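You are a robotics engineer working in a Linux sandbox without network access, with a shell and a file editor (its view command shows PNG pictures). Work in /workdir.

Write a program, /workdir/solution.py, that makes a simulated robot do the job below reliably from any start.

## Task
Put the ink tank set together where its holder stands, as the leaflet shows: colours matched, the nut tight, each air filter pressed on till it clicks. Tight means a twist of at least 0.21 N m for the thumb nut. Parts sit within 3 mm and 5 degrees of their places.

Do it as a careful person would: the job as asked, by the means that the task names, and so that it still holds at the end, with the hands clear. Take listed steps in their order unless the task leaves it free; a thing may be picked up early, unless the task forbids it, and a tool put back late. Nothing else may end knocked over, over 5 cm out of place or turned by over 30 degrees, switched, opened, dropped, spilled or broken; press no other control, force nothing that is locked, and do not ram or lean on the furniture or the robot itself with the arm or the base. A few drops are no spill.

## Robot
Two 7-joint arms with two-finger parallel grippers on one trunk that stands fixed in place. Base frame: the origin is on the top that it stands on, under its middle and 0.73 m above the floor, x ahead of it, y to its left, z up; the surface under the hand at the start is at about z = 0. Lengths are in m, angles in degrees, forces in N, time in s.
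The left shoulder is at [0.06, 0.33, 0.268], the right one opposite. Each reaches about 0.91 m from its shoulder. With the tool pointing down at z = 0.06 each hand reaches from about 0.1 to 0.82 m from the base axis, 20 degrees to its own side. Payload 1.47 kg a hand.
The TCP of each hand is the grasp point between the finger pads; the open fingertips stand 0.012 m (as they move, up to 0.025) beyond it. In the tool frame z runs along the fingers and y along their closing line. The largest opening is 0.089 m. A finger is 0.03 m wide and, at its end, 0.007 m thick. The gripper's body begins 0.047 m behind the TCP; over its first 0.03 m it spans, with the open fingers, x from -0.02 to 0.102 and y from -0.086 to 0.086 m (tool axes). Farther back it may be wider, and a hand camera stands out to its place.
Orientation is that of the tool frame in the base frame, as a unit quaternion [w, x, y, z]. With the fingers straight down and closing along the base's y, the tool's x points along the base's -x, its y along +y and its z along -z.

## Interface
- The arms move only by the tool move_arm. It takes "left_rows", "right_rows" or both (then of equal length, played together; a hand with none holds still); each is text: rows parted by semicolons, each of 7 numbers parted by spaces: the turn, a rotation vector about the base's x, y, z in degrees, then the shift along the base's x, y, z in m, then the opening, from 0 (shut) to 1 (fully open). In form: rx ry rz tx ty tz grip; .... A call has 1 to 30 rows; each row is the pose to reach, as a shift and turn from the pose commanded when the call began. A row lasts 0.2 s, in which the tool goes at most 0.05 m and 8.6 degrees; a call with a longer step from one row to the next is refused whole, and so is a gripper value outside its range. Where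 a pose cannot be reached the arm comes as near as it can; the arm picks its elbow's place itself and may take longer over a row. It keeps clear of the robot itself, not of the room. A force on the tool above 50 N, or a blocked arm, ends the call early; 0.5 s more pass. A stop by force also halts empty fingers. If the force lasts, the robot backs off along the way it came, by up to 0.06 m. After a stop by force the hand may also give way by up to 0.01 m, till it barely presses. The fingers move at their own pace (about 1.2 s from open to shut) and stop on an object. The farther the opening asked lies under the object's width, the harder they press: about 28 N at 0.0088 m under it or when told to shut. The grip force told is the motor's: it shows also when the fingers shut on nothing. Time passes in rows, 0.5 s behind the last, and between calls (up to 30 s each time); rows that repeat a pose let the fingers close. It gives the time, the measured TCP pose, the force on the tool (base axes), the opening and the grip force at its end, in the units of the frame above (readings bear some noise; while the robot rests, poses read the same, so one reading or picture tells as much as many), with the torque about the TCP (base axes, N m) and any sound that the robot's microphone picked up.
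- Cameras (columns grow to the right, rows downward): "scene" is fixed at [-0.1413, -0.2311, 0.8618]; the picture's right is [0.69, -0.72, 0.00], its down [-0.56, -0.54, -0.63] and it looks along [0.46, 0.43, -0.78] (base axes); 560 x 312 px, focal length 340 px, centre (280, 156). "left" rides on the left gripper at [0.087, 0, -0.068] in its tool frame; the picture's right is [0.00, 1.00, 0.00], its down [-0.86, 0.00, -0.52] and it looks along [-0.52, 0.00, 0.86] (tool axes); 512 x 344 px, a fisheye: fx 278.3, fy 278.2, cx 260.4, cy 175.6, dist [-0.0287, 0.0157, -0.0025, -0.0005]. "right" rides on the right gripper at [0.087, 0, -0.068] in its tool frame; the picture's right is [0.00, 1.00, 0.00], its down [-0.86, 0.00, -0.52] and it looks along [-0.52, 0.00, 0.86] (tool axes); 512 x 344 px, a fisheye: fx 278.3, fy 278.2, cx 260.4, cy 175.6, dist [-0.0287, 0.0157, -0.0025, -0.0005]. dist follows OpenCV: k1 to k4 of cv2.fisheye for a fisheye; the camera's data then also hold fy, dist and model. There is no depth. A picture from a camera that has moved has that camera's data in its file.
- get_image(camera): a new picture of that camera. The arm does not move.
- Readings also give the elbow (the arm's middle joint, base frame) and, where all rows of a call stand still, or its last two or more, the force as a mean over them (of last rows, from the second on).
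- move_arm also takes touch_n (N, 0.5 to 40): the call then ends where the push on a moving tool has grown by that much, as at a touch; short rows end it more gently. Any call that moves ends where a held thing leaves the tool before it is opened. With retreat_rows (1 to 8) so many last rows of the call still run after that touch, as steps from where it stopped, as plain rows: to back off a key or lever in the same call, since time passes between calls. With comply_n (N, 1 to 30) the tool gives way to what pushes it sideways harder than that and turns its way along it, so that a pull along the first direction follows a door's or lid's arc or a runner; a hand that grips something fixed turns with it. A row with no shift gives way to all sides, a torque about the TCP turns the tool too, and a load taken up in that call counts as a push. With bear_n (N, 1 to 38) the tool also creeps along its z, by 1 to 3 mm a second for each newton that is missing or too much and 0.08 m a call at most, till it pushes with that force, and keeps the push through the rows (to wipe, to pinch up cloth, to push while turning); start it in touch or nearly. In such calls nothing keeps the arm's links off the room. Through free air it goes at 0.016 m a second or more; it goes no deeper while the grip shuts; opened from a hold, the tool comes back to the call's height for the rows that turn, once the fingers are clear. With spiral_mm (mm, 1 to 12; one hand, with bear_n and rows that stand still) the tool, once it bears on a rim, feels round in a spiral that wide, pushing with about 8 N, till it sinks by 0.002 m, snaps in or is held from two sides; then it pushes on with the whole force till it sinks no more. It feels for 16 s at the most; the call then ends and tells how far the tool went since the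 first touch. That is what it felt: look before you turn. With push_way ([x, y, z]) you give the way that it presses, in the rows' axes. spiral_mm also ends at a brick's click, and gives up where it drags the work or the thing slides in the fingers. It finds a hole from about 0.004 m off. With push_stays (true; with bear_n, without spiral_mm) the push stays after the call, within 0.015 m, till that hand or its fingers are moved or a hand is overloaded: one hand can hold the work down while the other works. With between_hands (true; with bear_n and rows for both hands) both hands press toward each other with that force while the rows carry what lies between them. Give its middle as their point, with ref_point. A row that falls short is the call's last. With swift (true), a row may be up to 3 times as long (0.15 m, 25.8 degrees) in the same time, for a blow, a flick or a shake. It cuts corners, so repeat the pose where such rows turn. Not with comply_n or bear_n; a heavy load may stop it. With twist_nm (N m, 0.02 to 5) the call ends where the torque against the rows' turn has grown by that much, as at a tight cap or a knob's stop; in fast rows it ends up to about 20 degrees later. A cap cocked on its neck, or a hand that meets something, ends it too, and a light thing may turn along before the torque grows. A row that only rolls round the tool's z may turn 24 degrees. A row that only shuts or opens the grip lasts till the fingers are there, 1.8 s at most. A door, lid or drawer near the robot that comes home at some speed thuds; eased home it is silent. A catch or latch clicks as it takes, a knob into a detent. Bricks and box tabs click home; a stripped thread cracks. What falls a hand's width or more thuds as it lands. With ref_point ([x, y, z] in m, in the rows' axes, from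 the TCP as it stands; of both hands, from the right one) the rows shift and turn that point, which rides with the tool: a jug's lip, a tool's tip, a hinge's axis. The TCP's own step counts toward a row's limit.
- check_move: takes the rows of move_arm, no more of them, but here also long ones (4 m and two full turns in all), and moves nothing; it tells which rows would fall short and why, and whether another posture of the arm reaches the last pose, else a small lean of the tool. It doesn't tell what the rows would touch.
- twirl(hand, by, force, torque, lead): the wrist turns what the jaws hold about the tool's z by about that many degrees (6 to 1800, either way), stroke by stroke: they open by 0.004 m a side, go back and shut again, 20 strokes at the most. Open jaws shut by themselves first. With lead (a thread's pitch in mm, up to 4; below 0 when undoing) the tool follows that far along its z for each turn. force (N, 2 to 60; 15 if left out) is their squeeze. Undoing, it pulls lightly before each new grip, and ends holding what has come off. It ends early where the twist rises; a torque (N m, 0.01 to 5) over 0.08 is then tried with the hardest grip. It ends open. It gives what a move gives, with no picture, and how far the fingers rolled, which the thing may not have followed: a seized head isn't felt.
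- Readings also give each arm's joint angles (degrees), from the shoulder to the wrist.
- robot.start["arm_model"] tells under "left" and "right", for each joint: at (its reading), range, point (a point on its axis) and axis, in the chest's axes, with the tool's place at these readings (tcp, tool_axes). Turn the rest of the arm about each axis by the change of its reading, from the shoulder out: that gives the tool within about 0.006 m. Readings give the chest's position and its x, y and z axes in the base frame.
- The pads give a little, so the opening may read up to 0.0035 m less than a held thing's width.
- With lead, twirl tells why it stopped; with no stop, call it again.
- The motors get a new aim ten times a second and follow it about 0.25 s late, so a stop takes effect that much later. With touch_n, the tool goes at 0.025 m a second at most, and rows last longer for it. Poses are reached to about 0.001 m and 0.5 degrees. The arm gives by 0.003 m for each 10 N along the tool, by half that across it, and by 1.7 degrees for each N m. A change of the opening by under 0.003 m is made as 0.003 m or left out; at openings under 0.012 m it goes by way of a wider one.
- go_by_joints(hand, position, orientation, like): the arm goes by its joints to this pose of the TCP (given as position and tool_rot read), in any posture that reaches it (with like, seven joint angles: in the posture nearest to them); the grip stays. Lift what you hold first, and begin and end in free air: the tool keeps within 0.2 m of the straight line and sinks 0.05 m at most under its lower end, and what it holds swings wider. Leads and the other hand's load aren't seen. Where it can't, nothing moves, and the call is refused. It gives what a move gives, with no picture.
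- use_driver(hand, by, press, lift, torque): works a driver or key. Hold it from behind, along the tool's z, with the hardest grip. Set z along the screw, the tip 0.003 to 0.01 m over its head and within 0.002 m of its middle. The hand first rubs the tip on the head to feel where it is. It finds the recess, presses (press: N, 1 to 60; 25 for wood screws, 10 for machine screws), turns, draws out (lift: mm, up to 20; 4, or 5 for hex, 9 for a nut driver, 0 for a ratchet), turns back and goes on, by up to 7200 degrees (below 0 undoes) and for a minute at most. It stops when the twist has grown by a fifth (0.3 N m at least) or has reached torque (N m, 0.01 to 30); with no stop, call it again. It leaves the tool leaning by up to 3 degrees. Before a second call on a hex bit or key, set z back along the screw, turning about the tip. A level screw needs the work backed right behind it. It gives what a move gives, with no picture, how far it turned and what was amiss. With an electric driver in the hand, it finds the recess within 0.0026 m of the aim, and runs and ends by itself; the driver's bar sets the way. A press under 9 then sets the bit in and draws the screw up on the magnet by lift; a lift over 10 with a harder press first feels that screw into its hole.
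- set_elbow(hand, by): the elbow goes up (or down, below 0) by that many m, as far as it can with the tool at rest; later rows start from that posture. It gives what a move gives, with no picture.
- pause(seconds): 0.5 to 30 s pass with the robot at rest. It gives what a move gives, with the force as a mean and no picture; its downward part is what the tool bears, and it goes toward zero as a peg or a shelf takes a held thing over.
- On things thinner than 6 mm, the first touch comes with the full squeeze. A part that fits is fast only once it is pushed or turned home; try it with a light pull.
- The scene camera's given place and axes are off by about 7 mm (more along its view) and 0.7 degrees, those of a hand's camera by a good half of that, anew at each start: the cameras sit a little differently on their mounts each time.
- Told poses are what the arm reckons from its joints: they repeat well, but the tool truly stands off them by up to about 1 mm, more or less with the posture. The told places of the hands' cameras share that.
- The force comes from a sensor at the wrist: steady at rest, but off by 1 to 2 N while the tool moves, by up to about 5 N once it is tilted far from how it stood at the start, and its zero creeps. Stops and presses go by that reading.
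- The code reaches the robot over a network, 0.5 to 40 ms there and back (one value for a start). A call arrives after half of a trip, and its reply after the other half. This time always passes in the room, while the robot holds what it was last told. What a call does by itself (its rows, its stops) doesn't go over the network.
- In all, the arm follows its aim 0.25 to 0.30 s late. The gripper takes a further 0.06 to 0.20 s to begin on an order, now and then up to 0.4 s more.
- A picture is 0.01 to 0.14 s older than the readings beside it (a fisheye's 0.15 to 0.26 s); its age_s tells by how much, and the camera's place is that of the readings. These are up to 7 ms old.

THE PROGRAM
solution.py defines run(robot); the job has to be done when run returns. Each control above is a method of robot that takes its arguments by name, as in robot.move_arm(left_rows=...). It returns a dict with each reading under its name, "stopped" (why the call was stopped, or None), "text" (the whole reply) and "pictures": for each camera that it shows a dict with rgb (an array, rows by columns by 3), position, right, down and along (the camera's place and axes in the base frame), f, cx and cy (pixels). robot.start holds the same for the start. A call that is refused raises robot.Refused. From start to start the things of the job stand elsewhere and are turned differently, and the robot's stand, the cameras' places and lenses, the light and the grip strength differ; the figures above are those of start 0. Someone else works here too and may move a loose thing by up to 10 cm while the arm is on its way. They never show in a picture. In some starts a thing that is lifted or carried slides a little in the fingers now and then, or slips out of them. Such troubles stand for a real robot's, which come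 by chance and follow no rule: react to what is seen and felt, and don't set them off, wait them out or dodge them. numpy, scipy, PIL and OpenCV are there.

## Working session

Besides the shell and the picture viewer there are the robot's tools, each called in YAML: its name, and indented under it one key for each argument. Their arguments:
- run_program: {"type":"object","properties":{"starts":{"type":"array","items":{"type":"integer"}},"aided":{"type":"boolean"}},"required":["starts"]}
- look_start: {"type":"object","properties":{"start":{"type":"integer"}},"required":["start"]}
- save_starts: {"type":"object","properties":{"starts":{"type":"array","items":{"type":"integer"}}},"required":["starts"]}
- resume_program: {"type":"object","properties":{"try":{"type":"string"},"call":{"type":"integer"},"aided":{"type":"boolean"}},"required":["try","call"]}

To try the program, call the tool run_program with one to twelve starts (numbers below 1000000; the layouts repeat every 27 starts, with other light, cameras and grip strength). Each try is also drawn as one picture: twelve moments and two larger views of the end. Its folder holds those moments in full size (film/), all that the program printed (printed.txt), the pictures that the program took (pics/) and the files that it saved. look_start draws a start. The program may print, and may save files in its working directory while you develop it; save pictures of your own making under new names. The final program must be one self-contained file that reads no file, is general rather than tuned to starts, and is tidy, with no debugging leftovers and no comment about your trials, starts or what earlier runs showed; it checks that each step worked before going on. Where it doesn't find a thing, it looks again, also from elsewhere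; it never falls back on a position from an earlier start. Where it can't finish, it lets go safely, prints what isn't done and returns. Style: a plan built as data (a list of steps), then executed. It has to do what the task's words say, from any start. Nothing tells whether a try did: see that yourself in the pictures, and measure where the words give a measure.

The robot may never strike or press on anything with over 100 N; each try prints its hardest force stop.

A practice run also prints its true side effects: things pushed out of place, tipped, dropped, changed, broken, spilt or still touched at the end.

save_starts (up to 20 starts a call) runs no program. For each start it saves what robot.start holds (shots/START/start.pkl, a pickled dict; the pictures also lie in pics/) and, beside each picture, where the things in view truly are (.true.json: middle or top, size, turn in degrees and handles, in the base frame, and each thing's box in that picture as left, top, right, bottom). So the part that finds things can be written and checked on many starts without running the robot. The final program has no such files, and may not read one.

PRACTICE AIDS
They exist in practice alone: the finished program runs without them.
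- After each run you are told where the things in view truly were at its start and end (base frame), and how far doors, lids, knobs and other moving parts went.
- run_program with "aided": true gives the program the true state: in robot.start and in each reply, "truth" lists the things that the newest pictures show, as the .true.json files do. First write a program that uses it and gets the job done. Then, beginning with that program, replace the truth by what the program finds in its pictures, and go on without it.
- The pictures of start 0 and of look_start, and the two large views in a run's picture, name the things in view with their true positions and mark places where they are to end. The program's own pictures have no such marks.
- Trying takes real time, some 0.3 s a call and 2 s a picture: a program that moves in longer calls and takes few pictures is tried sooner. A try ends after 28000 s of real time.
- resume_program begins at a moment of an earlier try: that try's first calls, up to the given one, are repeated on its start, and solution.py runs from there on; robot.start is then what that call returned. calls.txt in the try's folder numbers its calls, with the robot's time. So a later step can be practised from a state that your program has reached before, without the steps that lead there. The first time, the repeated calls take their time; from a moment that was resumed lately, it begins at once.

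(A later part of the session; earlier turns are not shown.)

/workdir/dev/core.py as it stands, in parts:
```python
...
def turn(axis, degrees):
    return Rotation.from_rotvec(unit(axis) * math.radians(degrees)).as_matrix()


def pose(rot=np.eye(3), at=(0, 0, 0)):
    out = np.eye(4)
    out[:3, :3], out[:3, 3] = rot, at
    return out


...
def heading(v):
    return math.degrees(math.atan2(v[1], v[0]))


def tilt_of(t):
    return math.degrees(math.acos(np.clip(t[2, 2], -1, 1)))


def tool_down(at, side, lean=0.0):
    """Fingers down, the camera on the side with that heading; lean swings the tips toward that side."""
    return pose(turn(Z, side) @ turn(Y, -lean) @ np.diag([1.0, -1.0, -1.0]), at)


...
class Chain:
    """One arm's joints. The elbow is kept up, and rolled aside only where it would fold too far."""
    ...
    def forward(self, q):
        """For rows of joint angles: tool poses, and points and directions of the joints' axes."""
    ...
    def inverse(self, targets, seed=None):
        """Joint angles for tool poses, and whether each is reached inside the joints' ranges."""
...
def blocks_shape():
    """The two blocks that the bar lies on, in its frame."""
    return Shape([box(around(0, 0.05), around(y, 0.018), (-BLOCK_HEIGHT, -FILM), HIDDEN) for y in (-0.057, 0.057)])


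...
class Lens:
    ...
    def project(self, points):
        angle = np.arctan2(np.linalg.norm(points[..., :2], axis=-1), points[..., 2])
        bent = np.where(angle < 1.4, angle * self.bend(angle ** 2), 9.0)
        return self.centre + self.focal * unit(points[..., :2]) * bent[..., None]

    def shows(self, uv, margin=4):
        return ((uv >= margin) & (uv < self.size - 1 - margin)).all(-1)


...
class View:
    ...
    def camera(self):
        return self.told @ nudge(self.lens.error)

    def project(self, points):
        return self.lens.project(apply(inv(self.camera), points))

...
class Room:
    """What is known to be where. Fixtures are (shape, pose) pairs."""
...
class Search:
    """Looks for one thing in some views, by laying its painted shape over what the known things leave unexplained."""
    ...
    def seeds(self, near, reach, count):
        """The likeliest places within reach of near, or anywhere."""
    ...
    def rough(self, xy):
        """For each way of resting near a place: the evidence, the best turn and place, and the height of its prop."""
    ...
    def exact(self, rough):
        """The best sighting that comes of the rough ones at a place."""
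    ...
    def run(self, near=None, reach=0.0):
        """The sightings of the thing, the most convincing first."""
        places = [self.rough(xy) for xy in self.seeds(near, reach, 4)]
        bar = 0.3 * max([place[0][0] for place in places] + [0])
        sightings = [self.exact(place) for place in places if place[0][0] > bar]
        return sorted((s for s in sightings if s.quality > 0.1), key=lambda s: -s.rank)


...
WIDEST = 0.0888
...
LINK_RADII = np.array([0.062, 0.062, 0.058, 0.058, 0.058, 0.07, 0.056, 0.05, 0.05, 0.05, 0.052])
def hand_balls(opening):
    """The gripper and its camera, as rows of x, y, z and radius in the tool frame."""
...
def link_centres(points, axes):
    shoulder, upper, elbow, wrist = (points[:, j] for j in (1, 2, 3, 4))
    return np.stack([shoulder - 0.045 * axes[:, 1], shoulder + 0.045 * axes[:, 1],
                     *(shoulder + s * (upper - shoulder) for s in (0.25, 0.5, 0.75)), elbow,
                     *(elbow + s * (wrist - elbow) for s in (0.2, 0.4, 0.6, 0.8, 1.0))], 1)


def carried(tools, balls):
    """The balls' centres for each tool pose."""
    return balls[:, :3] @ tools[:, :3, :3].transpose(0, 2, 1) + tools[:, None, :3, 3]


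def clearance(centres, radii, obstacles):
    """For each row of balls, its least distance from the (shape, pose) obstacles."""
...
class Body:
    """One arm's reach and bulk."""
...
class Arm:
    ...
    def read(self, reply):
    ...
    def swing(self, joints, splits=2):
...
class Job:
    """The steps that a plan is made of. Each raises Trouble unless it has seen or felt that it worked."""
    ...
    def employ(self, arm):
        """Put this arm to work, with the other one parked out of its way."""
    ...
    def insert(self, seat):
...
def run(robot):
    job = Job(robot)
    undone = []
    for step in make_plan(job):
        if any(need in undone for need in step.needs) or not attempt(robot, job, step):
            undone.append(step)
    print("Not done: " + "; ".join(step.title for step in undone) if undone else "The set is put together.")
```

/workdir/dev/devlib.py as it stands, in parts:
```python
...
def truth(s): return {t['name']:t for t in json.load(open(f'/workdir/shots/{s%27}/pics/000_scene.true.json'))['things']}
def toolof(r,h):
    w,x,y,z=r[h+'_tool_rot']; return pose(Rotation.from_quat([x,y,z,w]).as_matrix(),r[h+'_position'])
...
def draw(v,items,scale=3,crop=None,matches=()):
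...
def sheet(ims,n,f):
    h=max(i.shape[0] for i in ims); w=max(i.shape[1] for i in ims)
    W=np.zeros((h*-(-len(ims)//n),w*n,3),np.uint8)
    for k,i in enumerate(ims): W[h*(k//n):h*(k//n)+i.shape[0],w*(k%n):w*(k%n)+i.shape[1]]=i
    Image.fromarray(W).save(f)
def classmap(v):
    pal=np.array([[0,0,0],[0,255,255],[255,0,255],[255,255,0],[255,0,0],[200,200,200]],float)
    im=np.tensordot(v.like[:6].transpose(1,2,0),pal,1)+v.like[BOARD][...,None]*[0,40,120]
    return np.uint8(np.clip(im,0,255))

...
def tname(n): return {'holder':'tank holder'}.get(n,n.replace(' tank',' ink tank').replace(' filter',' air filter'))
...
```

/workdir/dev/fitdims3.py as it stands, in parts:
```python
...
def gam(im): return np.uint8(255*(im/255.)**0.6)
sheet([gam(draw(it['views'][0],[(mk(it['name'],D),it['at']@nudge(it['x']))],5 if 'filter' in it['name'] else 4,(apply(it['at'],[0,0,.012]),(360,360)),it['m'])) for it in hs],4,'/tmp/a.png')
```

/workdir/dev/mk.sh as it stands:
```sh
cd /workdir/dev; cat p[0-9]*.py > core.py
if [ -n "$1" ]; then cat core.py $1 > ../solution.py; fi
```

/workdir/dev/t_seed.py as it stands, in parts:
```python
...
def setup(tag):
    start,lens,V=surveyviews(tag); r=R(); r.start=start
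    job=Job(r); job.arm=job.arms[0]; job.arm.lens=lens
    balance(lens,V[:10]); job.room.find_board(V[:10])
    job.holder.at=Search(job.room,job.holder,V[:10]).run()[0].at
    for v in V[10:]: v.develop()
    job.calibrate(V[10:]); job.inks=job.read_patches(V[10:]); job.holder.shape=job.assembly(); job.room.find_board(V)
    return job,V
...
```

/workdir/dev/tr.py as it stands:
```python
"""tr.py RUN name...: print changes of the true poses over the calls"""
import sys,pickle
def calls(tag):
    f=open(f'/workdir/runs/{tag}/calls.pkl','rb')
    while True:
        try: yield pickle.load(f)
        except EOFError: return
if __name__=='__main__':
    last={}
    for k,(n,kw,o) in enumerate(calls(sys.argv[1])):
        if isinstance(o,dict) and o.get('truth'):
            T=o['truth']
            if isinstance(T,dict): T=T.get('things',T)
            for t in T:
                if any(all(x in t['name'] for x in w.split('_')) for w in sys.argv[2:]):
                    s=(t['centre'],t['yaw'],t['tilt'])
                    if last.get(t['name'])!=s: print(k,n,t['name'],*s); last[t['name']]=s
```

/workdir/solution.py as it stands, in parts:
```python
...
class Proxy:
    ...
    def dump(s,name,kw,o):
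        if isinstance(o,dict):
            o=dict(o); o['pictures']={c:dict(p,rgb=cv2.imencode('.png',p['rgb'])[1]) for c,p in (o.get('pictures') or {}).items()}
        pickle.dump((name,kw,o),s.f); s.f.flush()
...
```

```bash
cd /workdir/dev; cat > t_seed2.py <<'E'
from t_seed import *
rows=[]
for a in sys.argv[1:]:
    tag,name=a.split(':'); name=name.replace('_',' ')
    s=int(tag.split('start')[1]); T=truth(s); job,V=setup(tag)
    for t in list(job.things.values())[1:]:
        if t.name==name: break
        r=Search(job.room,t,V).run(); t.at=r[0].at if r else None
    S=Search(job.room,t,V); c=np.array(T[tname(name)]['centre']); print(a,c,T[tname(name)]['tilt'])
    for xy in S.seeds(None,0,7):
        p=S.rough(xy); e=S.exact(p)
        print('   seed',xy,'rough %.0f'%p[0][0],'->',e.at[:3,3],'tilt %.0f q %.2f sh %.2f merit %.0f'%(tilt_of(e.at),e.quality,e.share,e.merit))
    e=S.exact(S.rough(c[:2])); print('   true',e.at[:3,3],'tilt %.0f q %.2f sh %.2f merit %.0f'%(tilt_of(e.at),e.quality,e.share,e.merit))
    vs=[v for v in V if v.lens.shows(v.project(c))]
    vs.sort(key=lambda v:np.linalg.norm(v.camera[:3,3]-c))
    ims=[draw(v,[(t.shape,e.at)],3,(c,(170,170))) for v in vs[:7]]
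    rows+=ims+[np.zeros((170,170,3),np.uint8)]*(7-len(ims))
sheet(rows,7,'/tmp/a.png')
E
python t_seed2.py 013_start28:black_filter 013_start35:yellow_filter 013_start38:black_filter 013_start44:black_filter 013_start29:black_tank
```

```text
013_start28:black_filter [ 0.356 -0.176  0.02 ] 0
   seed [ 0.2502 -0.0053] rough 1950 -> [ 0.2493 -0.0066  0.03  ] tilt 180 q 0.42 sh 0.46 merit 1333
   seed [ 0.2502 -0.1247] rough 1498 -> [ 0.2538 -0.1202  0.0192] tilt 90 q 0.45 sh 0.42 merit 1263
   seed [0.1832 0.3619] rough 23 -> [0.175  0.3591 0.0095] tilt 104 q 0.15 sh 0.36 merit 432
   seed [ 0.3551 -0.1743] rough 697 -> [ 0.3557 -0.1762  0.009 ] tilt 0 q 0.07 sh 0.91 merit 952
   seed [ 0.055  -0.0227] rough 641 -> [ 0.0479 -0.0195 -0.005 ] tilt 0 q 0.23 sh 0.23 merit 310
   seed [0.3085 0.19  ] rough 541 -> [0.3012 0.1846 0.0048] tilt 16 q 0.25 sh 0.21 merit 230
   seed [0.3085 0.1259] rough 565 -> [0.3028 0.1146 0.0064] tilt 13 q 0.19 sh 0.34 merit 220
   true [ 0.3557 -0.1762  0.009 ] tilt 0 q 0.07 sh 0.91 merit 951
013_start35:yellow_filter [ 0.124 -0.008  0.011] 0
   seed [ 0.1278 -0.0053] rough 111 -> [ 0.1231 -0.0082  0.    ] tilt 0 q 0.10 sh 0.55 merit 331
   seed [0.4222 0.4581] rough 119 -> [0.4173 0.461  0.009 ] tilt 0 q 0.21 sh 0.00 merit 63
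   true [ 0.1231 -0.0081  0.    ] tilt 0 q 0.10 sh 0.56 merit 341
013_start38:black_filter [ 0.383 -0.168  0.02 ] 0
   seed [0.2298 0.4231] rough 2138 -> [0.2269 0.4121 0.0225] tilt 106 q 0.40 sh 0.13 merit 1249
   seed [ 0.2502 -0.0053] rough 1865 -> [ 0.2511 -0.0029  0.019 ] tilt 107 q 0.69 sh 0.41 merit 1786
   seed [ 0.2502 -0.1247] rough 1555 -> [ 0.2494 -0.1263  0.03  ] tilt 180 q 0.41 sh 0.40 merit 1116
   seed [0.1803 0.0851] rough 1378 -> [0.1752 0.0852 0.0102] tilt 90 q 0.53 sh 0.37 merit 1073
   seed [0.1774 0.5368] rough 1463 -> [0.1846 0.5297 0.0149] tilt 90 q 0.45 sh 0.45 merit 1014
   seed [0.3085 0.1579] rough 1214 -> [0.3128 0.1516 0.016 ] tilt 90 q 0.48 sh 0.18 merit 812
   seed [0.3085 0.2046] rough 1152 -> [0.3125 0.1988 0.0143] tilt 91 q 0.45 sh 0.22 merit 744
   true [ 0.3828 -0.1681  0.009 ] tilt 0 q 0.29 sh 0.93 merit 1813
013_start44:black_filter [ 0.326 -0.15   0.02 ] 0
   seed [0.1307 0.2949] rough 1955 -> [0.1324 0.2932 0.0102] tilt 90 q 0.59 sh 0.28 merit 1474
   seed [ 0.2007 -0.1247] rough 1459 -> [ 0.1986 -0.1269  0.03  ] tilt 180 q 0.39 sh 0.41 merit 1059
   seed [0.2852 0.5251] rough 1336 -> [0.2828 0.5351 0.0044] tilt 99 q 0.45 sh 0.47 merit 1118
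   seed [ 0.2007 -0.0053] rough 1160 -> [ 0.2043 -0.0039  0.0193] tilt 104 q 0.32 sh 0.41 merit 883Traceback (most recent call last):
  File "/workdir/dev/t_seed2.py", line 11, in <module>
    p=S.rough(xy); e=S.exact(p)
                     ~~~~~~~^^^
  File "/workdir/dev/core.py", line 849, in exact
    best = max(sightings, key=lambda s: s.merit)
ValueError: max() iterable argument is empty
```

View /tmp/a.png

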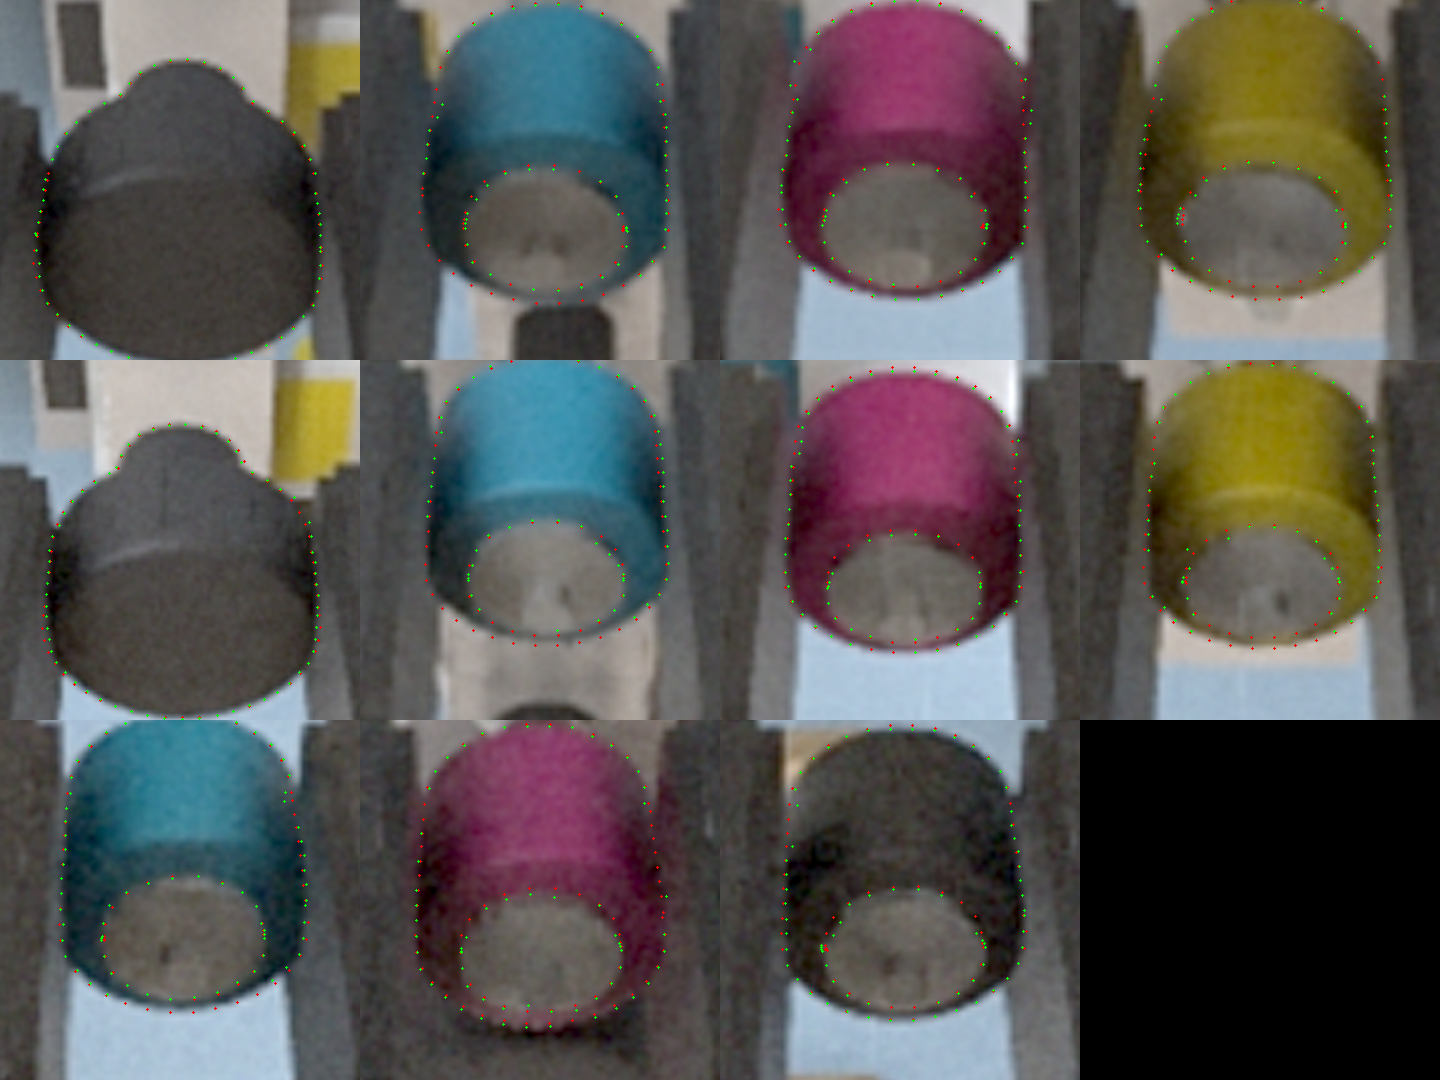

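```bash
cd /workdir/dev; python - <<'E'
s=open('t_seed2.py').read()
s=s.replace("t.at=r[0].at if r else None\n","t.at=r[0].at if r else None\n        if len(t.props)>1: job.room.fixtures['blocks']=blocks_shape(),t.at\n")
s=s.replace("p=S.rough(xy); e=S.exact(p)","p=S.rough(xy)\n        if p[0][0]<=0: continue\n        e=S.exact(p)")
s=s.replace("for xy in S.seeds(None,0,7):","for xy in S.seeds(None,0,int(os.environ.get('NS',0))):")
s=s.replace("    rows+=ims+","    rows+=ims+[np.zeros((170,170,3),np.uint8)]*(7-len(ims))\n    for v in vs: v.raw=np.uint8(classmap(v)/230*v.lens.white*.9)\n    ims=[draw(v,[],3,(c,(170,170))) for v in vs[:7]]\n    rows+=ims+")
open('t_seed2.py','w').write(s)
E
python t_seed2.py 013_start28:black_filter 013_start35:yellow_filter 013_start44:black_filter 013_start29:black_tank
```

```text
013_start28:black_filter [ 0.356 -0.176  0.02 ] 0
   true [ 0.3557 -0.1762  0.009 ] tilt 0 q 0.07 sh 0.91 merit 951
013_start35:yellow_filter [ 0.124 -0.008  0.011] 0
   true [ 0.1231 -0.0081  0.    ] tilt 0 q 0.10 sh 0.56 merit 341
013_start44:black_filter [ 0.326 -0.15   0.02 ] 0
   true [ 0.3253 -0.1498  0.009 ] tilt 0 q 0.06 sh 0.90 merit 1311
013_start29:black_tank [0.137 0.408 0.05 ] 0
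   true [0.1775 0.376  0.0166] tilt 90 q 0.46 sh 0.23 merit 1155
```

View /tmp/a.png

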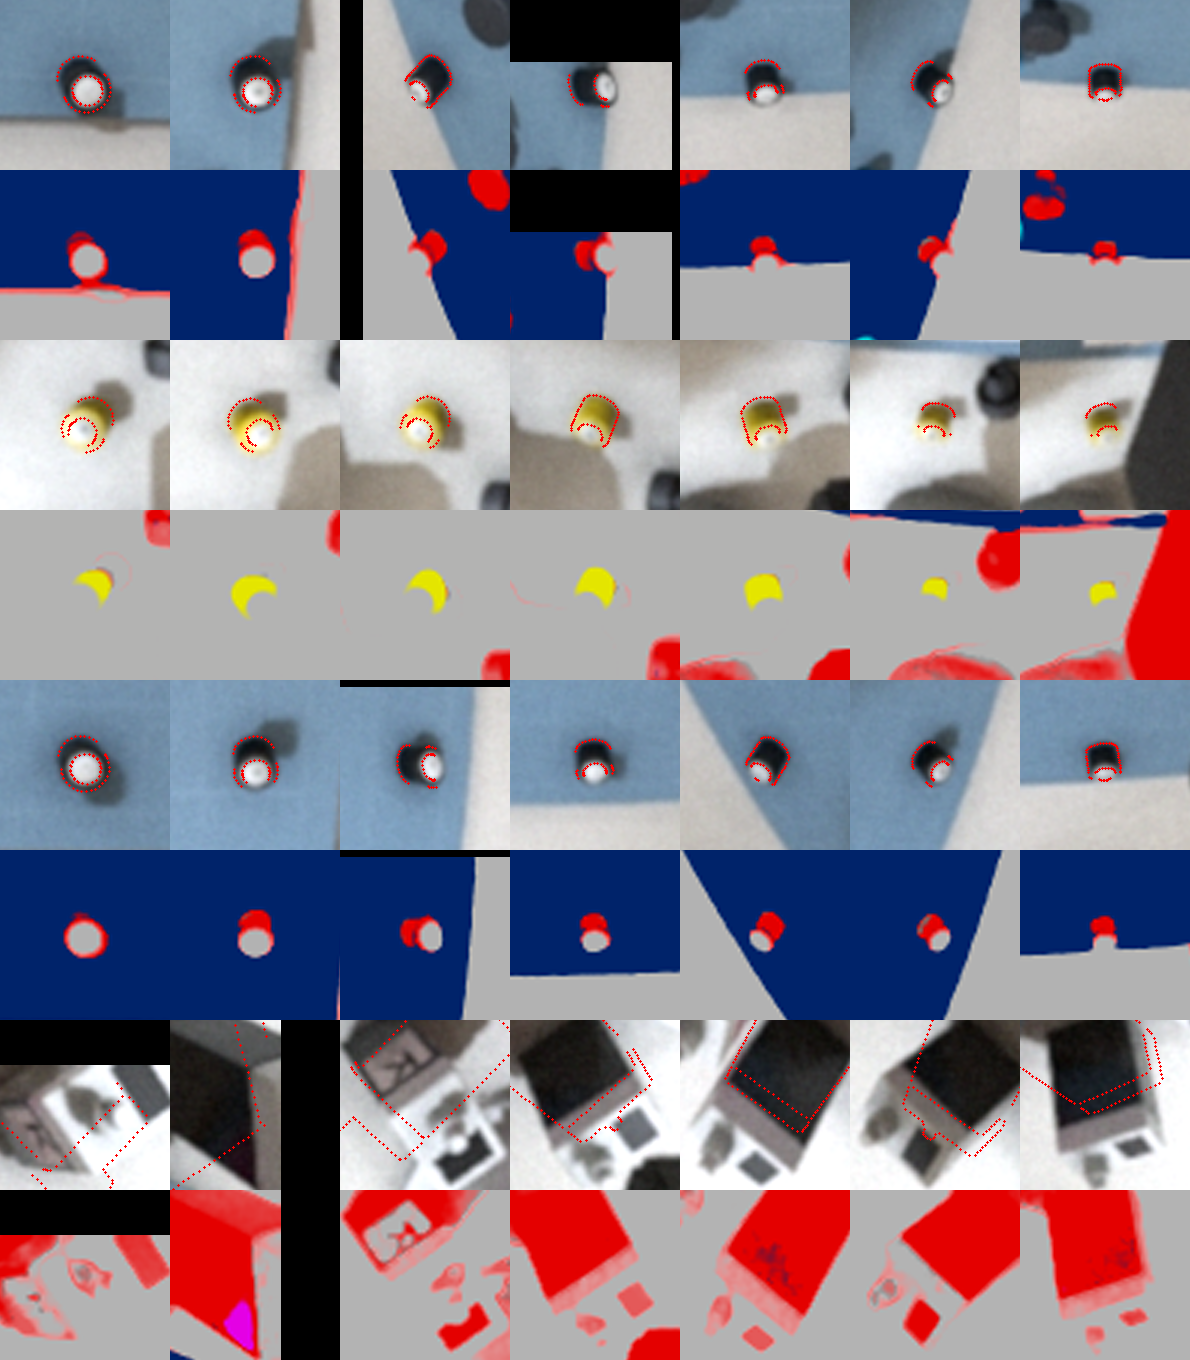

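```bash
cd /workdir; python - <<'E'
import re,glob,collections
D=collections.defaultdict(list)
for f in glob.glob('runs/01[23]*/log.txt'):
    for l in open(f):
        m=re.search(r'search (.*) pic \d+ ([123]) views: \[([^\]]*)\] tilt (\S+) yaw \S+ q (\S+) sh (\S+)',l)
        if m: D[m[1] if 'black' in m[1] else m[1].split()[-1]].append((float(m[6]),float(m[5]),f[5:16],m[3],m[4]))
for k,v in D.items():
    v.sort(); print(k,len(v),'median',v[len(v)//2][0]); 
    for x in v[:5]: print('    ',*x)
E
```

```text
tank 96 median 0.82
     0.64 0.79 013_start35 399.7 472.0 9.0 0.0
     0.65 0.76 013_start41 151.6 500.3 16.6 90.0
     0.69 0.61 013_start44 315.0 535.8 8.9 0.5
     0.7 0.77 013_start28 334.2 514.7 9.0 0.0
     0.7 0.84 013_start32 190.6 540.6 9.0 0.0
black tank 26 median 0.82
     0.47 0.77 013_start42 182.9 426.9 7.1 16.9
     0.62 0.9 012_start0/ 289.1 565.1 16.6 90.0
     0.67 0.91 013_start43 304.7 566.4 16.6 90.0
     0.68 0.83 013_start29 137.2 408.0 0.0 0.0
     0.72 0.33 013_start40 250.5 515.5 9.0 0.0
bar 17 median 0.89
     0.34 0.14 012_start0/ 170.3 155.6 2.5 11.5
     0.85 0.99 013_start42 230.4 -64.8 20.4 0.2
     0.86 0.99 013_start42 230.2 -64.8 21.0 0.0
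     0.86 0.99 013_start42 232.0 -63.8 20.3 0.4
     0.87 1.0 013_start35 231.7 -65.6 21.0 0.0
nut 31 median 0.89
     0.08 0.67 013_start42 293.1 157.8 66.0 81.5
     0.4 0.2 013_start42 238.8 98.8 30.2 82.4
     0.69 0.77 013_start35 179.0 -53.9 16.2 90.5
     0.7 0.46 013_start35 223.9 -53.0 23.8 90.0
     0.7 0.8 012_start0/ 306.3 11.4 9.0 0.0
holder 12 median 0.46
     0.42 0.47 013_start42 253.9 177.2 9.0 0.0
     0.43 0.45 013_start42 253.9 177.2 9.0 0.0
     0.44 0.47 013_start42 254.0 177.5 9.0 0.0
     0.44 0.48 013_start42 253.9 177.2 9.0 0.0
     0.45 0.51 013_start29 252.5 178.5 9.0 0.0
filter 62 median 0.93
     0.7 0.53 013_start29 130.2 53.0 0.0 0.0
     0.71 0.58 013_start42 107.6 108.9 0.0 0.0
     0.71 0.83 012_start3/ 374.8 463.3 19.3 90.0
     0.71 0.85 013_start40 142.2 -47.3 10.2 90.0
     0.72 0.86 012_start3/ 355.4 488.8 19.3 90.0
black filter 38 median 0.5
     0.06 0.79 013_start28 280.5 169.6 66.9 179.8
     0.07 0.8 013_start28 275.9 166.3 67.1 179.8
     0.12 0.88 013_start28 289.7 169.2 56.3 90.0
     0.14 0.62 013_start28 49.8 -22.6 21.0 179.8
     0.16 0.82 013_start28 49.1 -35.2 12.2 80.5
```

```bash
cd /workdir; grep -n "search thumb nut\|TROUBLE" runs/013_start42/log.txt | cut -c1-210; python dev/tr.py 013_start42 nut | head -30
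```

```text
14:  43    57   search thumb nut pic 14 14 views: [103.2 28.6 0.0] tilt 0.0 yaw -4.7 q 0.65 sh 0.79 | [314.4 114.1 36.0] tilt 179.8 yaw -3.2 q 0.58 sh 0.10 | [329.5 496.8 33.8] tilt 172.2 yaw -9.5 q 0.25 sh 0.2
73: 122   202 TROUBLE the yellow tank slipped out of the fingers
167: 281   446 TROUBLE the clamp bar slipped out of the fingers
195: 335   516   search thumb nut pic 84 3 views: [103.9 27.3 0.0] tilt 0.0 yaw 2.4 q 0.71 sh 0.93
224: 367   577 TROUBLE the holder is no longer where it was
236: 502   772   search thumb nut pic 134 3 views: [238.8 98.8 30.2] tilt 82.4 yaw -95.9 q 0.20 sh 0.40 | [300.8 235.4 60.5] tilt 90.0 yaw -38.4 q 0.67 sh 0.16 | [283.8 178.2 55.9] tilt 11.7 yaw -0.1 q 0.52 sh 
241: 506   779 TROUBLE the holder is no longer where it was
243: 524   800   search thumb nut pic 141 3 views: [293.1 157.8 66.0] tilt 81.5 yaw -160.9 q 0.67 sh 0.08 | [297.8 204.5 52.0] tilt 61.0 yaw 7.7 q 0.37 sh 0.17
0 start thumb nut [0.104, 0.026, 0.014] -23.0 0
347 move_arm thumb nut [0.104, 0.027, 0.163] -26.0 1
348 go_by_joints thumb nut [0.26, 0.175, 0.161] -133.0 1
351 move_arm thumb nut [0.259, 0.174, 0.147] -133.0 1
352 pause thumb nut [0.259, 0.174, 0.148] -133.0 1
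353 get_image thumb nut [0.259, 0.174, 0.147] -133.0 1
354 move_arm thumb nut [0.259, 0.174, 0.14] -133.0 1
356 move_arm thumb nut [0.26, 0.174, 0.133] -133.0 0
357 move_arm thumb nut [0.254, 0.177, 0.127] -133.0 1
358 move_arm thumb nut [0.255, 0.177, 0.127] -133.0 1
360 move_arm thumb nut [0.254, 0.177, 0.127] -133.0 0
361 move_arm thumb nut [0.254, 0.176, 0.127] -133.0 0
362 move_arm thumb nut [0.254, 0.176, 0.127] -133.0 1
363 move_arm thumb nut [0.255, 0.176, 0.127] -133.0 1
364 move_arm thumb nut [0.255, 0.176, 0.127] -133.0 0
530 twirl thumb nut [0.255, 0.177, 0.125] -134.0 0
531 twirl thumb nut [0.255, 0.177, 0.123] -135.0 0
532 twirl thumb nut [0.255, 0.177, 0.121] -135.0 0
533 twirl thumb nut [0.255, 0.177, 0.121] 173.0 0
722 move_arm thumb nut [0.256, 0.176, 0.121] 172.0 0
```

```bash
cd /workdir; grep  "search black filter" runs/01[23]*/log.txt | grep " 3 views" | grep -v start28 | cut -c6-150; awk '$1>=150 && $1<=225' runs/013_start28/log.txt | grep -v "    \. " | cut -c1-200
```

```text
012_start0/log.txt: 529   903   search black filter pic 126 3 views: [420.7 -150.4 9.0] tilt 0.0 yaw -3.9 q 0.54 sh 0.99
012_start9/log.txt: 423   759   search black filter pic 92 3 views: [459.4 -51.2 9.0] tilt 0.0 yaw 4.9 q 0.90 sh 0.99
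013_start29/log.txt: 576  1016   search black filter pic 126 3 views: [445.8 -72.0 9.0] tilt 0.0 yaw -2.6 q 0.83 sh 0.96
013_start31/log.txt: 657  1192   search black filter pic 144 3 views: [453.9 -78.9 9.0] tilt 0.0 yaw -0.0 q 0.85 sh 0.98
013_start32/log.txt: 977  2521   search black filter pic 187 3 views: [342.2 -205.8 10.2] tilt 90.0 yaw -8.3 q 0.88 sh 0.73
013_start32/log.txt:1009  2575   search black filter pic 194 3 views: [398.6 78.7 9.0] tilt 0.0 yaw -2.2 q 0.85 sh 0.97 | [297.9 173.9 27.7] tilt
013_start32/log.txt:1086  2734   search black filter pic 208 3 views: [395.3 78.5 9.0] tilt 0.0 yaw -2.2 q 0.86 sh 0.98 | [294.5 121.1 27.2] tilt
013_start33/log.txt: 684  2177   search black filter pic 125 3 views: [361.8 -173.7 9.0] tilt 0.0 yaw 3.2 q 0.40 sh 0.99
013_start35/log.txt: 768  2218   search black filter pic 143 3 views: [406.9 -99.9 9.0] tilt 0.0 yaw 0.0 q 0.42 sh 0.97
013_start35/log.txt: 843  2376   search black filter pic 157 3 views: [416.4 114.3 9.0] tilt 0.0 yaw -0.4 q 0.39 sh 0.86 | [300.4 170.6 62.9] til
013_start40/log.txt: 502   896   search black filter pic 109 3 views: [425.6 -53.5 9.0] tilt 0.0 yaw 0.0 q 0.80 sh 0.98
013_start41/log.txt: 777  2289   search black filter pic 145 3 views: [416.5 -82.9 9.0] tilt 0.0 yaw -1.1 q 0.60 sh 0.98
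013_start42/log.txt: 701  1196   search black filter pic 172 3 views: [338.1 -156.0 9.0] tilt 0.0 yaw 3.5 q 0.30 sh 0.99
013_start43/log.txt: 481   889   search black filter pic 103 3 views: [379.8 -120.0 9.0] tilt 0.0 yaw -2.6 q 0.36 sh 0.98
 152   257   search magenta tank pic 43 3 views: [154.5 390.6 0.0] tilt 0.0 yaw 155.0 q 0.89 sh 0.73
 152   257   move L merit 8.5 w 0.034 up [0. 0. 1.] tool [165.3 385.6 54.1] tilt 140.0 yaw 155.0 held [-25.7 -0.0 49.1]
 156   268   watch pic 44 ['yellow tank 0.00/28', 'black tank 0.70/182']
 156   268 TROUBLE the yellow tank is no longer where it was
 165   281   search yellow tank pic 47 3 views: [334.4 514.7 9.0] tilt 0.0 yaw -41.8 q 0.79 sh 0.72
 174   292   search magenta tank pic 50 3 views: [154.4 390.5 0.0] tilt 0.0 yaw 155.3 q 0.89 sh 0.73
 174   292   move L merit 8.5 w 0.034 up [0. 0. 1.] tool [165.1 385.6 54.1] tilt 140.0 yaw 155.3 held [-25.7 -0.0 49.1]
 178   302   watch pic 51 ['yellow tank 0.00/27', 'black tank 0.71/182']
 178   302 TROUBLE the yellow tank is no longer where it was
 187   314   search yellow tank pic 54 3 views: [334.2 514.7 9.0] tilt 0.0 yaw -41.9 q 0.77 sh 0.70
 196   325   search magenta tank pic 57 3 views: [154.5 390.6 0.0] tilt 0.0 yaw 154.8 q 0.89 sh 0.73
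 196   325   move L merit 8.5 w 0.034 up [0. 0. 1.] tool [165.2 385.5 54.1] tilt 140.0 yaw 154.8 held [-25.7 -0.0 49.1]
 200   335   watch pic 58 ['yellow tank 0.01/29', 'black tank 0.70/183']
 200   335   refine pic 58 r 0.058 d [-0.1 -0.1 -0.0] rot [ 0.  -0.   0.6] share 0.27
 200   335 TROUBLE the magenta tank is no longer where it was
 209   346   search magenta tank pic 61 3 views: [154.3 390.4 0.0] tilt 0.0 yaw 155.1 q 0.89 sh 0.73
 218   356   search magenta tank pic 64 3 views: [154.4 390.6 0.0] tilt 0.0 yaw 155.0 q 0.91 sh 0.73
 218   356   move L merit 8.5 w 0.034 up [0. 0. 1.] tool [165.1 385.6 54.1] tilt 140.0 yaw 155.0 held [-25.7 -0.0 49.1]
 222   365   watch pic 65 ['yellow tank 0.00/29', 'black tank 0.71/182']
 222   365   refine pic 65 r 0.058 d [-0.0 -0.4 -0.0] rot [0.  0.  0.1] share 0.32
 222   365 TROUBLE the magenta tank is no longer where it was
```

```bash
cd /workdir/dev; ls /tmp/st_013* ; cat > /tmp/v.py <<'E'
import sys; sys.path.insert(0,'/workdir/dev')
from devlib import *
from tr import calls
tag=sys.argv[1]; want=[int(x) for x in sys.argv[2:]]; n=0; ims=[]
for name,kw,o in calls(tag):
    if name=='get_image':
        n+=1
        if n in want: ims.append(cv2.imdecode(list(o['pictures'].values())[0]['rgb'],1))
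sheet(ims,min(3,len(ims)),'/tmp/a.png')
E
cp /tmp/v.py pv.py; python pv.py 013_start28 44 58
```

```text
/tmp/st_013_start38.pkl
```

View /tmp/a.png

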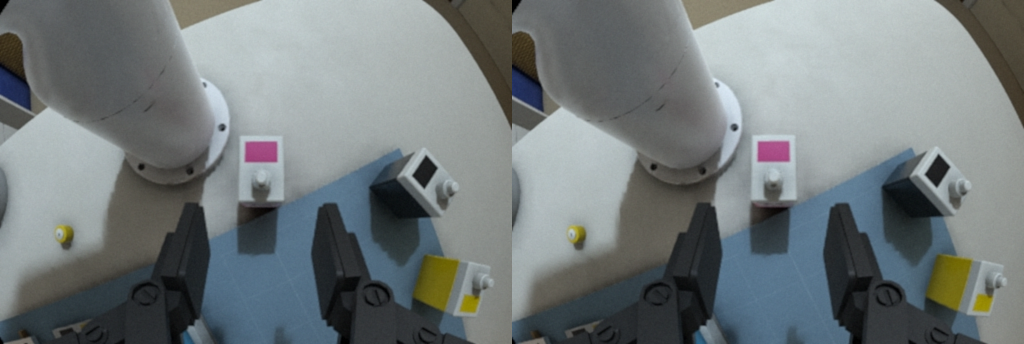

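```bash
cd /workdir/dev; cat > /tmp/r.py <<'E'
import sys; sys.path.insert(0,'/workdir/dev')
from devlib import *
from tr import calls
for tag in ('013_start28','013_start44'):
    prev=None
    for k,(n,kw,o) in enumerate(calls(tag)):
        if n=='start':
            o['pictures']={}; room=Room([Chain(o,h).shoulder for h in('left','right')],[]); b=Body(o,'left',room)
        if isinstance(o,str): print(tag,k,n,'REFUSED',o[:200]); continue
        if 'would meet' in o.get('text',''):
            q=np.array(o['left_joint angles']); T=toolof(o,'left'); hb=hand_balls(o['left_opening'])
            tools,pts,ax=b.chain.forward(q); L=link_centres(pts,ax); B=carried(tools,hb)
            dfoot=np.array([clearance(B[:,[i]],hb[[i],3],room.feet)[0] for i in range(len(hb))])
            d=np.linalg.norm(B[0][:,None]-L[0,:4],axis=-1)-hb[:,3,None]-LINK_RADII[:4]
            print(tag,k,T[:3,3],'tilt %.0f yaw %.0f'%(180-tilt_of(T),heading(T[:3,0])),'op',o['left_opening'],q,'foot %.3f'%dfoot.min(),hb[dfoot.argmin()],'link %.3f'%d.min(),hb[d.min(1).argmin()],d.min(0).argmin())
            if prev is None: print([l for l in o['text'].split('\n') if 'would meet' in l]); prev=1
E
python /tmp/r.py | cut -c1-420
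```

```text
013_start28 107 [0.1691 0.384  0.0966] tilt 40 yaw -25 op 0.0464 [  3.5 -25.7  -1.8 167.4 -15.6  76.3 -13.9] foot 0.033 [-0.015   0.0362  0.0131  0.    ] link 0.065 [-0.044  0.    -0.093  0.021] 1
["left hand out of reach, approached as far as the arm can: row 22 (row 22: the arm would meet the robot's body; short by 0.006 m and 0.0 degrees)"]
013_start28 126 [0.1697 0.3843 0.069 ] tilt 40 yaw -25 op 0.0464 [  3.2 -18.7  -2.1 168.4 -16.9  68.9 -12.2] foot 0.027 [-0.005   0.0302  0.0231  0.    ] link 0.081 [-0.044  0.    -0.093  0.021] 1
013_start28 142 [0.1696 0.3836 0.0966] tilt 40 yaw 155 op 0.0464 [  2.3 -25.2  -0.6 167.3 -15.1  76.1 165.9] foot 0.032 [ 0.015  -0.0362  0.0131  0.    ] link 0.025 [ 0.087  0.    -0.068  0.022] 1
013_start28 249 [0.1694 0.3834 0.0683] tilt 40 yaw 156 op 0.0464 [  1.  -18.8   0.3 168.7 -16.   68.4 167.9] foot 0.025 [ 0.005  -0.0302  0.0231  0.    ] link 0.044 [ 0.087  0.    -0.068  0.022] 1
013_start44 88 [0.0047 0.4295 0.1052] tilt 40 yaw 9 op 0.0465 [-143.9  -36.6  -18.   172.6   10.6   77.3 -151.8] foot 0.024 [0.015  0.0362 0.0131 0.    ] link 0.021 [ 0.087  0.    -0.068  0.022] 0
["left hand out of reach, approached as far as the arm can: row 4 (row 4: the arm would meet the robot's body; short by 0.004 m and 0.0 degrees)"]
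013_start44 91 [0.0054 0.4295 0.1046] tilt 40 yaw 9 op 0.0465 [-143.9  -36.7  -17.9  172.8   10.6   77.2 -151.7] foot 0.024 [0.015  0.0362 0.0131 0.    ] link 0.021 [ 0.087  0.    -0.068  0.022] 0
013_start44 92 [0.0055 0.4295 0.1045] tilt 40 yaw 9 op 0.0465 [-143.9  -36.8  -17.9  172.8   10.6   77.2 -151.7] foot 0.024 [0.015  0.0362 0.0131 0.    ] link 0.021 [ 0.087  0.    -0.068  0.022] 0
013_start44 107 [0.0064 0.4295 0.105 ] tilt 40 yaw -171 op 0.0465 [-153.   -36.    -7.5  172.7   15.7   78.7   23.1] foot 0.024 [-0.015  -0.0362  0.0131  0.    ] link 0.048 [-0.044  0.    -0.093  0.021] 0
013_start44 111 [0.009  0.4308 0.0953] tilt 40 yaw -171 op 0.0465 [-152.2  -34.1   -7.2  173.6   16.4   76.1   23.1] foot 0.023 [ 0.     -0.0558 -0.0529  0.014 ] link 0.052 [-0.044  0.    -0.093  0.021] 0
013_start44 130 [0.0894 0.4414 0.0516] tilt 40 yaw 9 op 0.0465 [-36.7 -19.6  -3.3 173.4 -22.2  63.8 -13.5] foot 0.013 [-0.005   0.0362  0.0131  0.    ] link 0.078 [-0.044  0.    -0.11   0.021] 1
013_start44 149 [0.089  0.4434 0.0476] tilt 40 yaw -171 op 0.0465 [-38.8 -17.7  -1.5 173.1 -22.3  62.4 166.3] foot 0.013 [ 0.015  -0.0362  0.0131  0.    ] link 0.055 [ 0.087  0.    -0.068  0.022] 1
013_start44 168 [0.0797 0.4424 0.0822] tilt 40 yaw -171 op 0.0465 [-39.2 -29.8  -1.  173.7 -20.5  73.2 162. ] foot 0.024 [-0.015  -0.0302  0.0231  0.    ] link 0.026 [ 0.087  0.    -0.068  0.022] 1
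013_start44 187 [0.0813 0.4405 0.088 ] tilt 40 yaw 9 op 0.0465 [-35.8 -31.1  -4.  173.1 -21.   75.6 -17.5] foot 0.023 [-0.015   0.0362  0.0131  0.    ] link 0.052 [-0.044  0.    -0.093  0.021] 1
```

```bash
cd /workdir/dev; sh mk.sh; cat > exp_self.py <<'E'

import pickle,re
def run(robot):
    job=Job(robot); arm=job.arms[0]; job.employ(arm); base=arm.body.chain.shoulder*[1,1,0]; out=[]
    for phi in (25,85):
        rad=turn(Z,phi)@X; tan=turn(Z,phi+90)@X
        for lean,ldir,side in [(0,0,0),(0,0,90),(20,180,0),(20,180,180),(40,180,0),(40,180,180),(60,180,0),(40,90,0),(40,-90,0),(40,135,0),(60,-90,0),(20,0,0),(20,180,90)]:
            # tips lean toward heading phi+ldir; camera on that side turned by side
            R=tool_down((0,0,0),phi+ldir,lean)@pose(turn(Z,side))
            T=pose(R[:3,:3],base+0.26*rad+0.22*Z)
            q,ok=arm.body.chain.inverse(T)
            if not ok[0]: continue
            try: arm.swing(q[0])
            except Trouble as e: print('no',phi,lean,ldir,side); continue
            for z in (0.03,0.07,0.12):
                for op in (0.0465,0.0888) if z==0.07 else (0.0465,):
                    rs=np.r_[0.26,0.22,0.19,np.arange(0.17,0.062,-0.004)][:30]
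                    P=[base+r*rad+z*Z for r in rs]
                    rows=';'.join('0 0 0 %.4f %.4f %.4f %.3f'%(*(p-arm.tool[:3,3]),op/WIDEST) for p in P)
                    try: t=robot.check_move(left_rows=rows)['text']
                    except robot.Refused as e: t='REF '+str(e)
                    out.append(dict(phi=phi,lean=lean,ldir=ldir,side=side,z=z,op=op,R=arm.tool[:3,:3].copy(),P=P,text=t))
    pickle.dump(out,open('self.pkl','wb')); print(len(out)); print(out[10]['text'][:1200])
E
cat core.py exp_self.py > ../solution.py
```

```text
(no output)
```

run_program:
  starts: [0]
  aided: true

```text
start 0: the program ran to its end; ended at 78 s after 101 calls; force stops 0; side effects: none; picture: runs/014_start0/film.png
truly, at the start (base frame, m): cyan ink tank middle [0.392, 0.107, 0.059], turned -162.0 degrees; magenta ink tank middle [0.319, 0.479, 0.059], turned 83.0 degrees; yellow ink tank middle [0.398, 0.495, 0.059], turned 32.0 degrees; black ink tank middle [0.305, 0.611, 0.017], turned 105.0 degrees; clamp bar middle [0.232, -0.065, 0.026], turned -90.0 degrees; cyan air filter middle [0.29, -0.129, 0.02], turned 146.0 degrees; magenta air filter middle [0.373, 0.196, 0.02], turned -94.0 degrees; yellow air filter middle [0.296, -0.035, 0.02], turned -148.0 degrees; black air filter middle [0.419, -0.152, 0.02], turned 17.0 degrees; thumb nut middle [0.305, 0.01, 0.023], turned -180.0 degrees; leaflet middle [0.635, 0.175, 0.133], turned -90.0 degrees; blue project board middle [0.355, 0.175, 0.011], turned -90.0 degrees; tank holder middle [0.262, 0.175, 0.064], turned -90.0 degrees
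truly, at the end (base frame, m): cyan ink tank middle [0.392, 0.107, 0.059], turned -162.0 degrees; magenta ink tank middle [0.319, 0.479, 0.059], turned 83.0 degrees; yellow ink tank middle [0.398, 0.495, 0.059], turned 32.0 degrees; black ink tank middle [0.305, 0.611, 0.017], turned 105.0 degrees; clamp bar middle [0.232, -0.065, 0.026], turned -90.0 degrees; cyan air filter middle [0.29, -0.129, 0.02], turned 146.0 degrees; magenta air filter middle [0.373, 0.196, 0.02], turned -94.0 degrees; yellow air filter middle [0.296, -0.035, 0.02], turned -148.0 degrees; black air filter middle [0.419, -0.152, 0.02], turned 17.0 degrees; thumb nut middle [0.305, 0.01, 0.023], turned -180.0 degrees; box of coloured card middle [-0.005, -0.63, 0.039], turned -180.0 degrees
80
left hand would fall short: row 23, 24, 25, 26, 27, 28, 29, 30 (row 23: the arm would meet the robot's body; short by 0.003 m and 0.0 degrees; no clear posture reaches the last pose from here)
```

```bash
cd /workdir/dev; cat > /tmp/r.py <<'E'
import sys,re,pickle,numpy as np
L=pickle.load(open('/workdir/runs/014_start0/self.pkl','rb'))
cur=None
for e in L:
    m=re.search(r'\(row (\d+): ([^;]*); short by ([\d.]+) m and ([\d.]+)',e['text'])
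    key=(e['phi'],e['lean'],e['ldir'],e['side'])
    if key!=cur: print(); print(key,end=': '); cur=key
    if not m: print('z%.2f'%e['z'],e['text'][:25],end=' | '); continue
    r=np.linalg.norm(e['P'][int(m[1])-1][:2]-[0.06,0.33]); e['r']=r+float(m[3])
    print('z%.2f%s r=%.3f %s'%(e['z'],'o' if e['op']>.05 else '',e['r'],'B' if 'body' in m[2] else m[2][:18]),end=' | ')
E
python /tmp/r.py
```

```text
(25, 0, 0, 0): z0.03 r=0.180 joint 4 at its end | z0.07 r=0.159 joint 2, 4 at its  | z0.07o r=0.159 joint 2, 4 at its  | z0.12 r=0.125 B | 
(25, 0, 0, 90): z0.03 r=0.180 joint 4 at its end | z0.07 r=0.160 joint 2, 4 at its  | z0.07o r=0.160 joint 2, 4 at its  | z0.12 r=0.156 B | 
(25, 20, 180, 180): z0.03 r=0.098 B | z0.07 r=0.097 B | z0.07o r=0.097 B | z0.12 r=0.090 B | 
(25, 40, 180, 180): z0.03 r=0.088 B | z0.07 r=0.090 B | z0.07o r=0.090 B | z0.12 r=0.075 B | 
(25, 40, 90, 0): z0.03 r=0.161 B | z0.07 r=0.147 B | z0.07o r=0.147 B | z0.12 r=0.146 B | 
(25, 40, -90, 0): z0.03 r=0.152 B | z0.07 r=0.146 B | z0.07o r=0.146 B | z0.12 r=0.145 B | 
(25, 40, 135, 0): z0.03 r=0.129 B | z0.07 r=0.130 B | z0.07o r=0.130 B | z0.12 r=0.120 B | 
(25, 60, -90, 0): z0.03 r=0.143 B | z0.07 r=0.142 B | z0.07o r=0.142 B | z0.12 r=0.138 B | 
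(25, 20, 0, 0): z0.03 r=0.220 B | z0.07 r=0.256 joint 4 at its end | z0.07o r=0.256 joint 4 at its end | z0.12 r=0.235 joint 2, 4 at its  | 
(25, 20, 180, 90): z0.03 r=0.139 B | z0.07 r=0.139 B | z0.07o r=0.139 B | z0.12 r=0.130 B | 
(85, 0, 0, 0): z0.03 r=0.180 joint 4 at its end | z0.07 r=0.159 joint 2, 4 at its  | z0.07o r=0.159 joint 2, 4 at its  | z0.12 r=0.124 B | 
(85, 0, 0, 90): z0.03 r=0.180 joint 4 at its end | z0.07 r=0.159 joint 2, 4 at its  | z0.07o r=0.159 joint 2, 4 at its  | z0.12 r=0.154 B | 
(85, 20, 180, 180): z0.03 r=0.091 B | z0.07 r=0.090 B | z0.07o r=0.090 B | z0.12 r=0.090 B | 
(85, 40, 180, 180): z0.03 r=0.080 B | z0.07 r=0.082 B | z0.07o r=0.082 B | z0.12 r=0.076 B | 
(85, 40, 90, 0): z0.03 r=0.152 B | z0.07 r=0.146 B | z0.07o r=0.146 B | z0.12 r=0.143 B | 
(85, 40, -90, 0): z0.03 r=0.148 B | z0.07 r=0.137 B | z0.07o r=0.137 B | z0.12 r=0.141 B | 
(85, 40, 135, 0): z0.03 r=0.117 B | z0.07 r=0.119 B | z0.07o r=0.119 B | z0.12 r=0.115 B | 
(85, 60, -90, 0): z0.03 r=0.143 B | z0.07 r=0.139 B | z0.07o r=0.139 B | z0.12 r=0.128 B | 
(85, 20, 0, 0): z0.03 r=0.220 B | z0.07 r=0.256 joint 4 at its end | z0.07o r=0.256 joint 4 at its end | z0.12 r=0.235 joint 2, 4 at its  | 
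(85, 20, 180, 90): z0.03 r=0.125 B | z0.07 r=0.125 B | z0.07o r=0.125 B | z0.12 r=0.127 B | 
```

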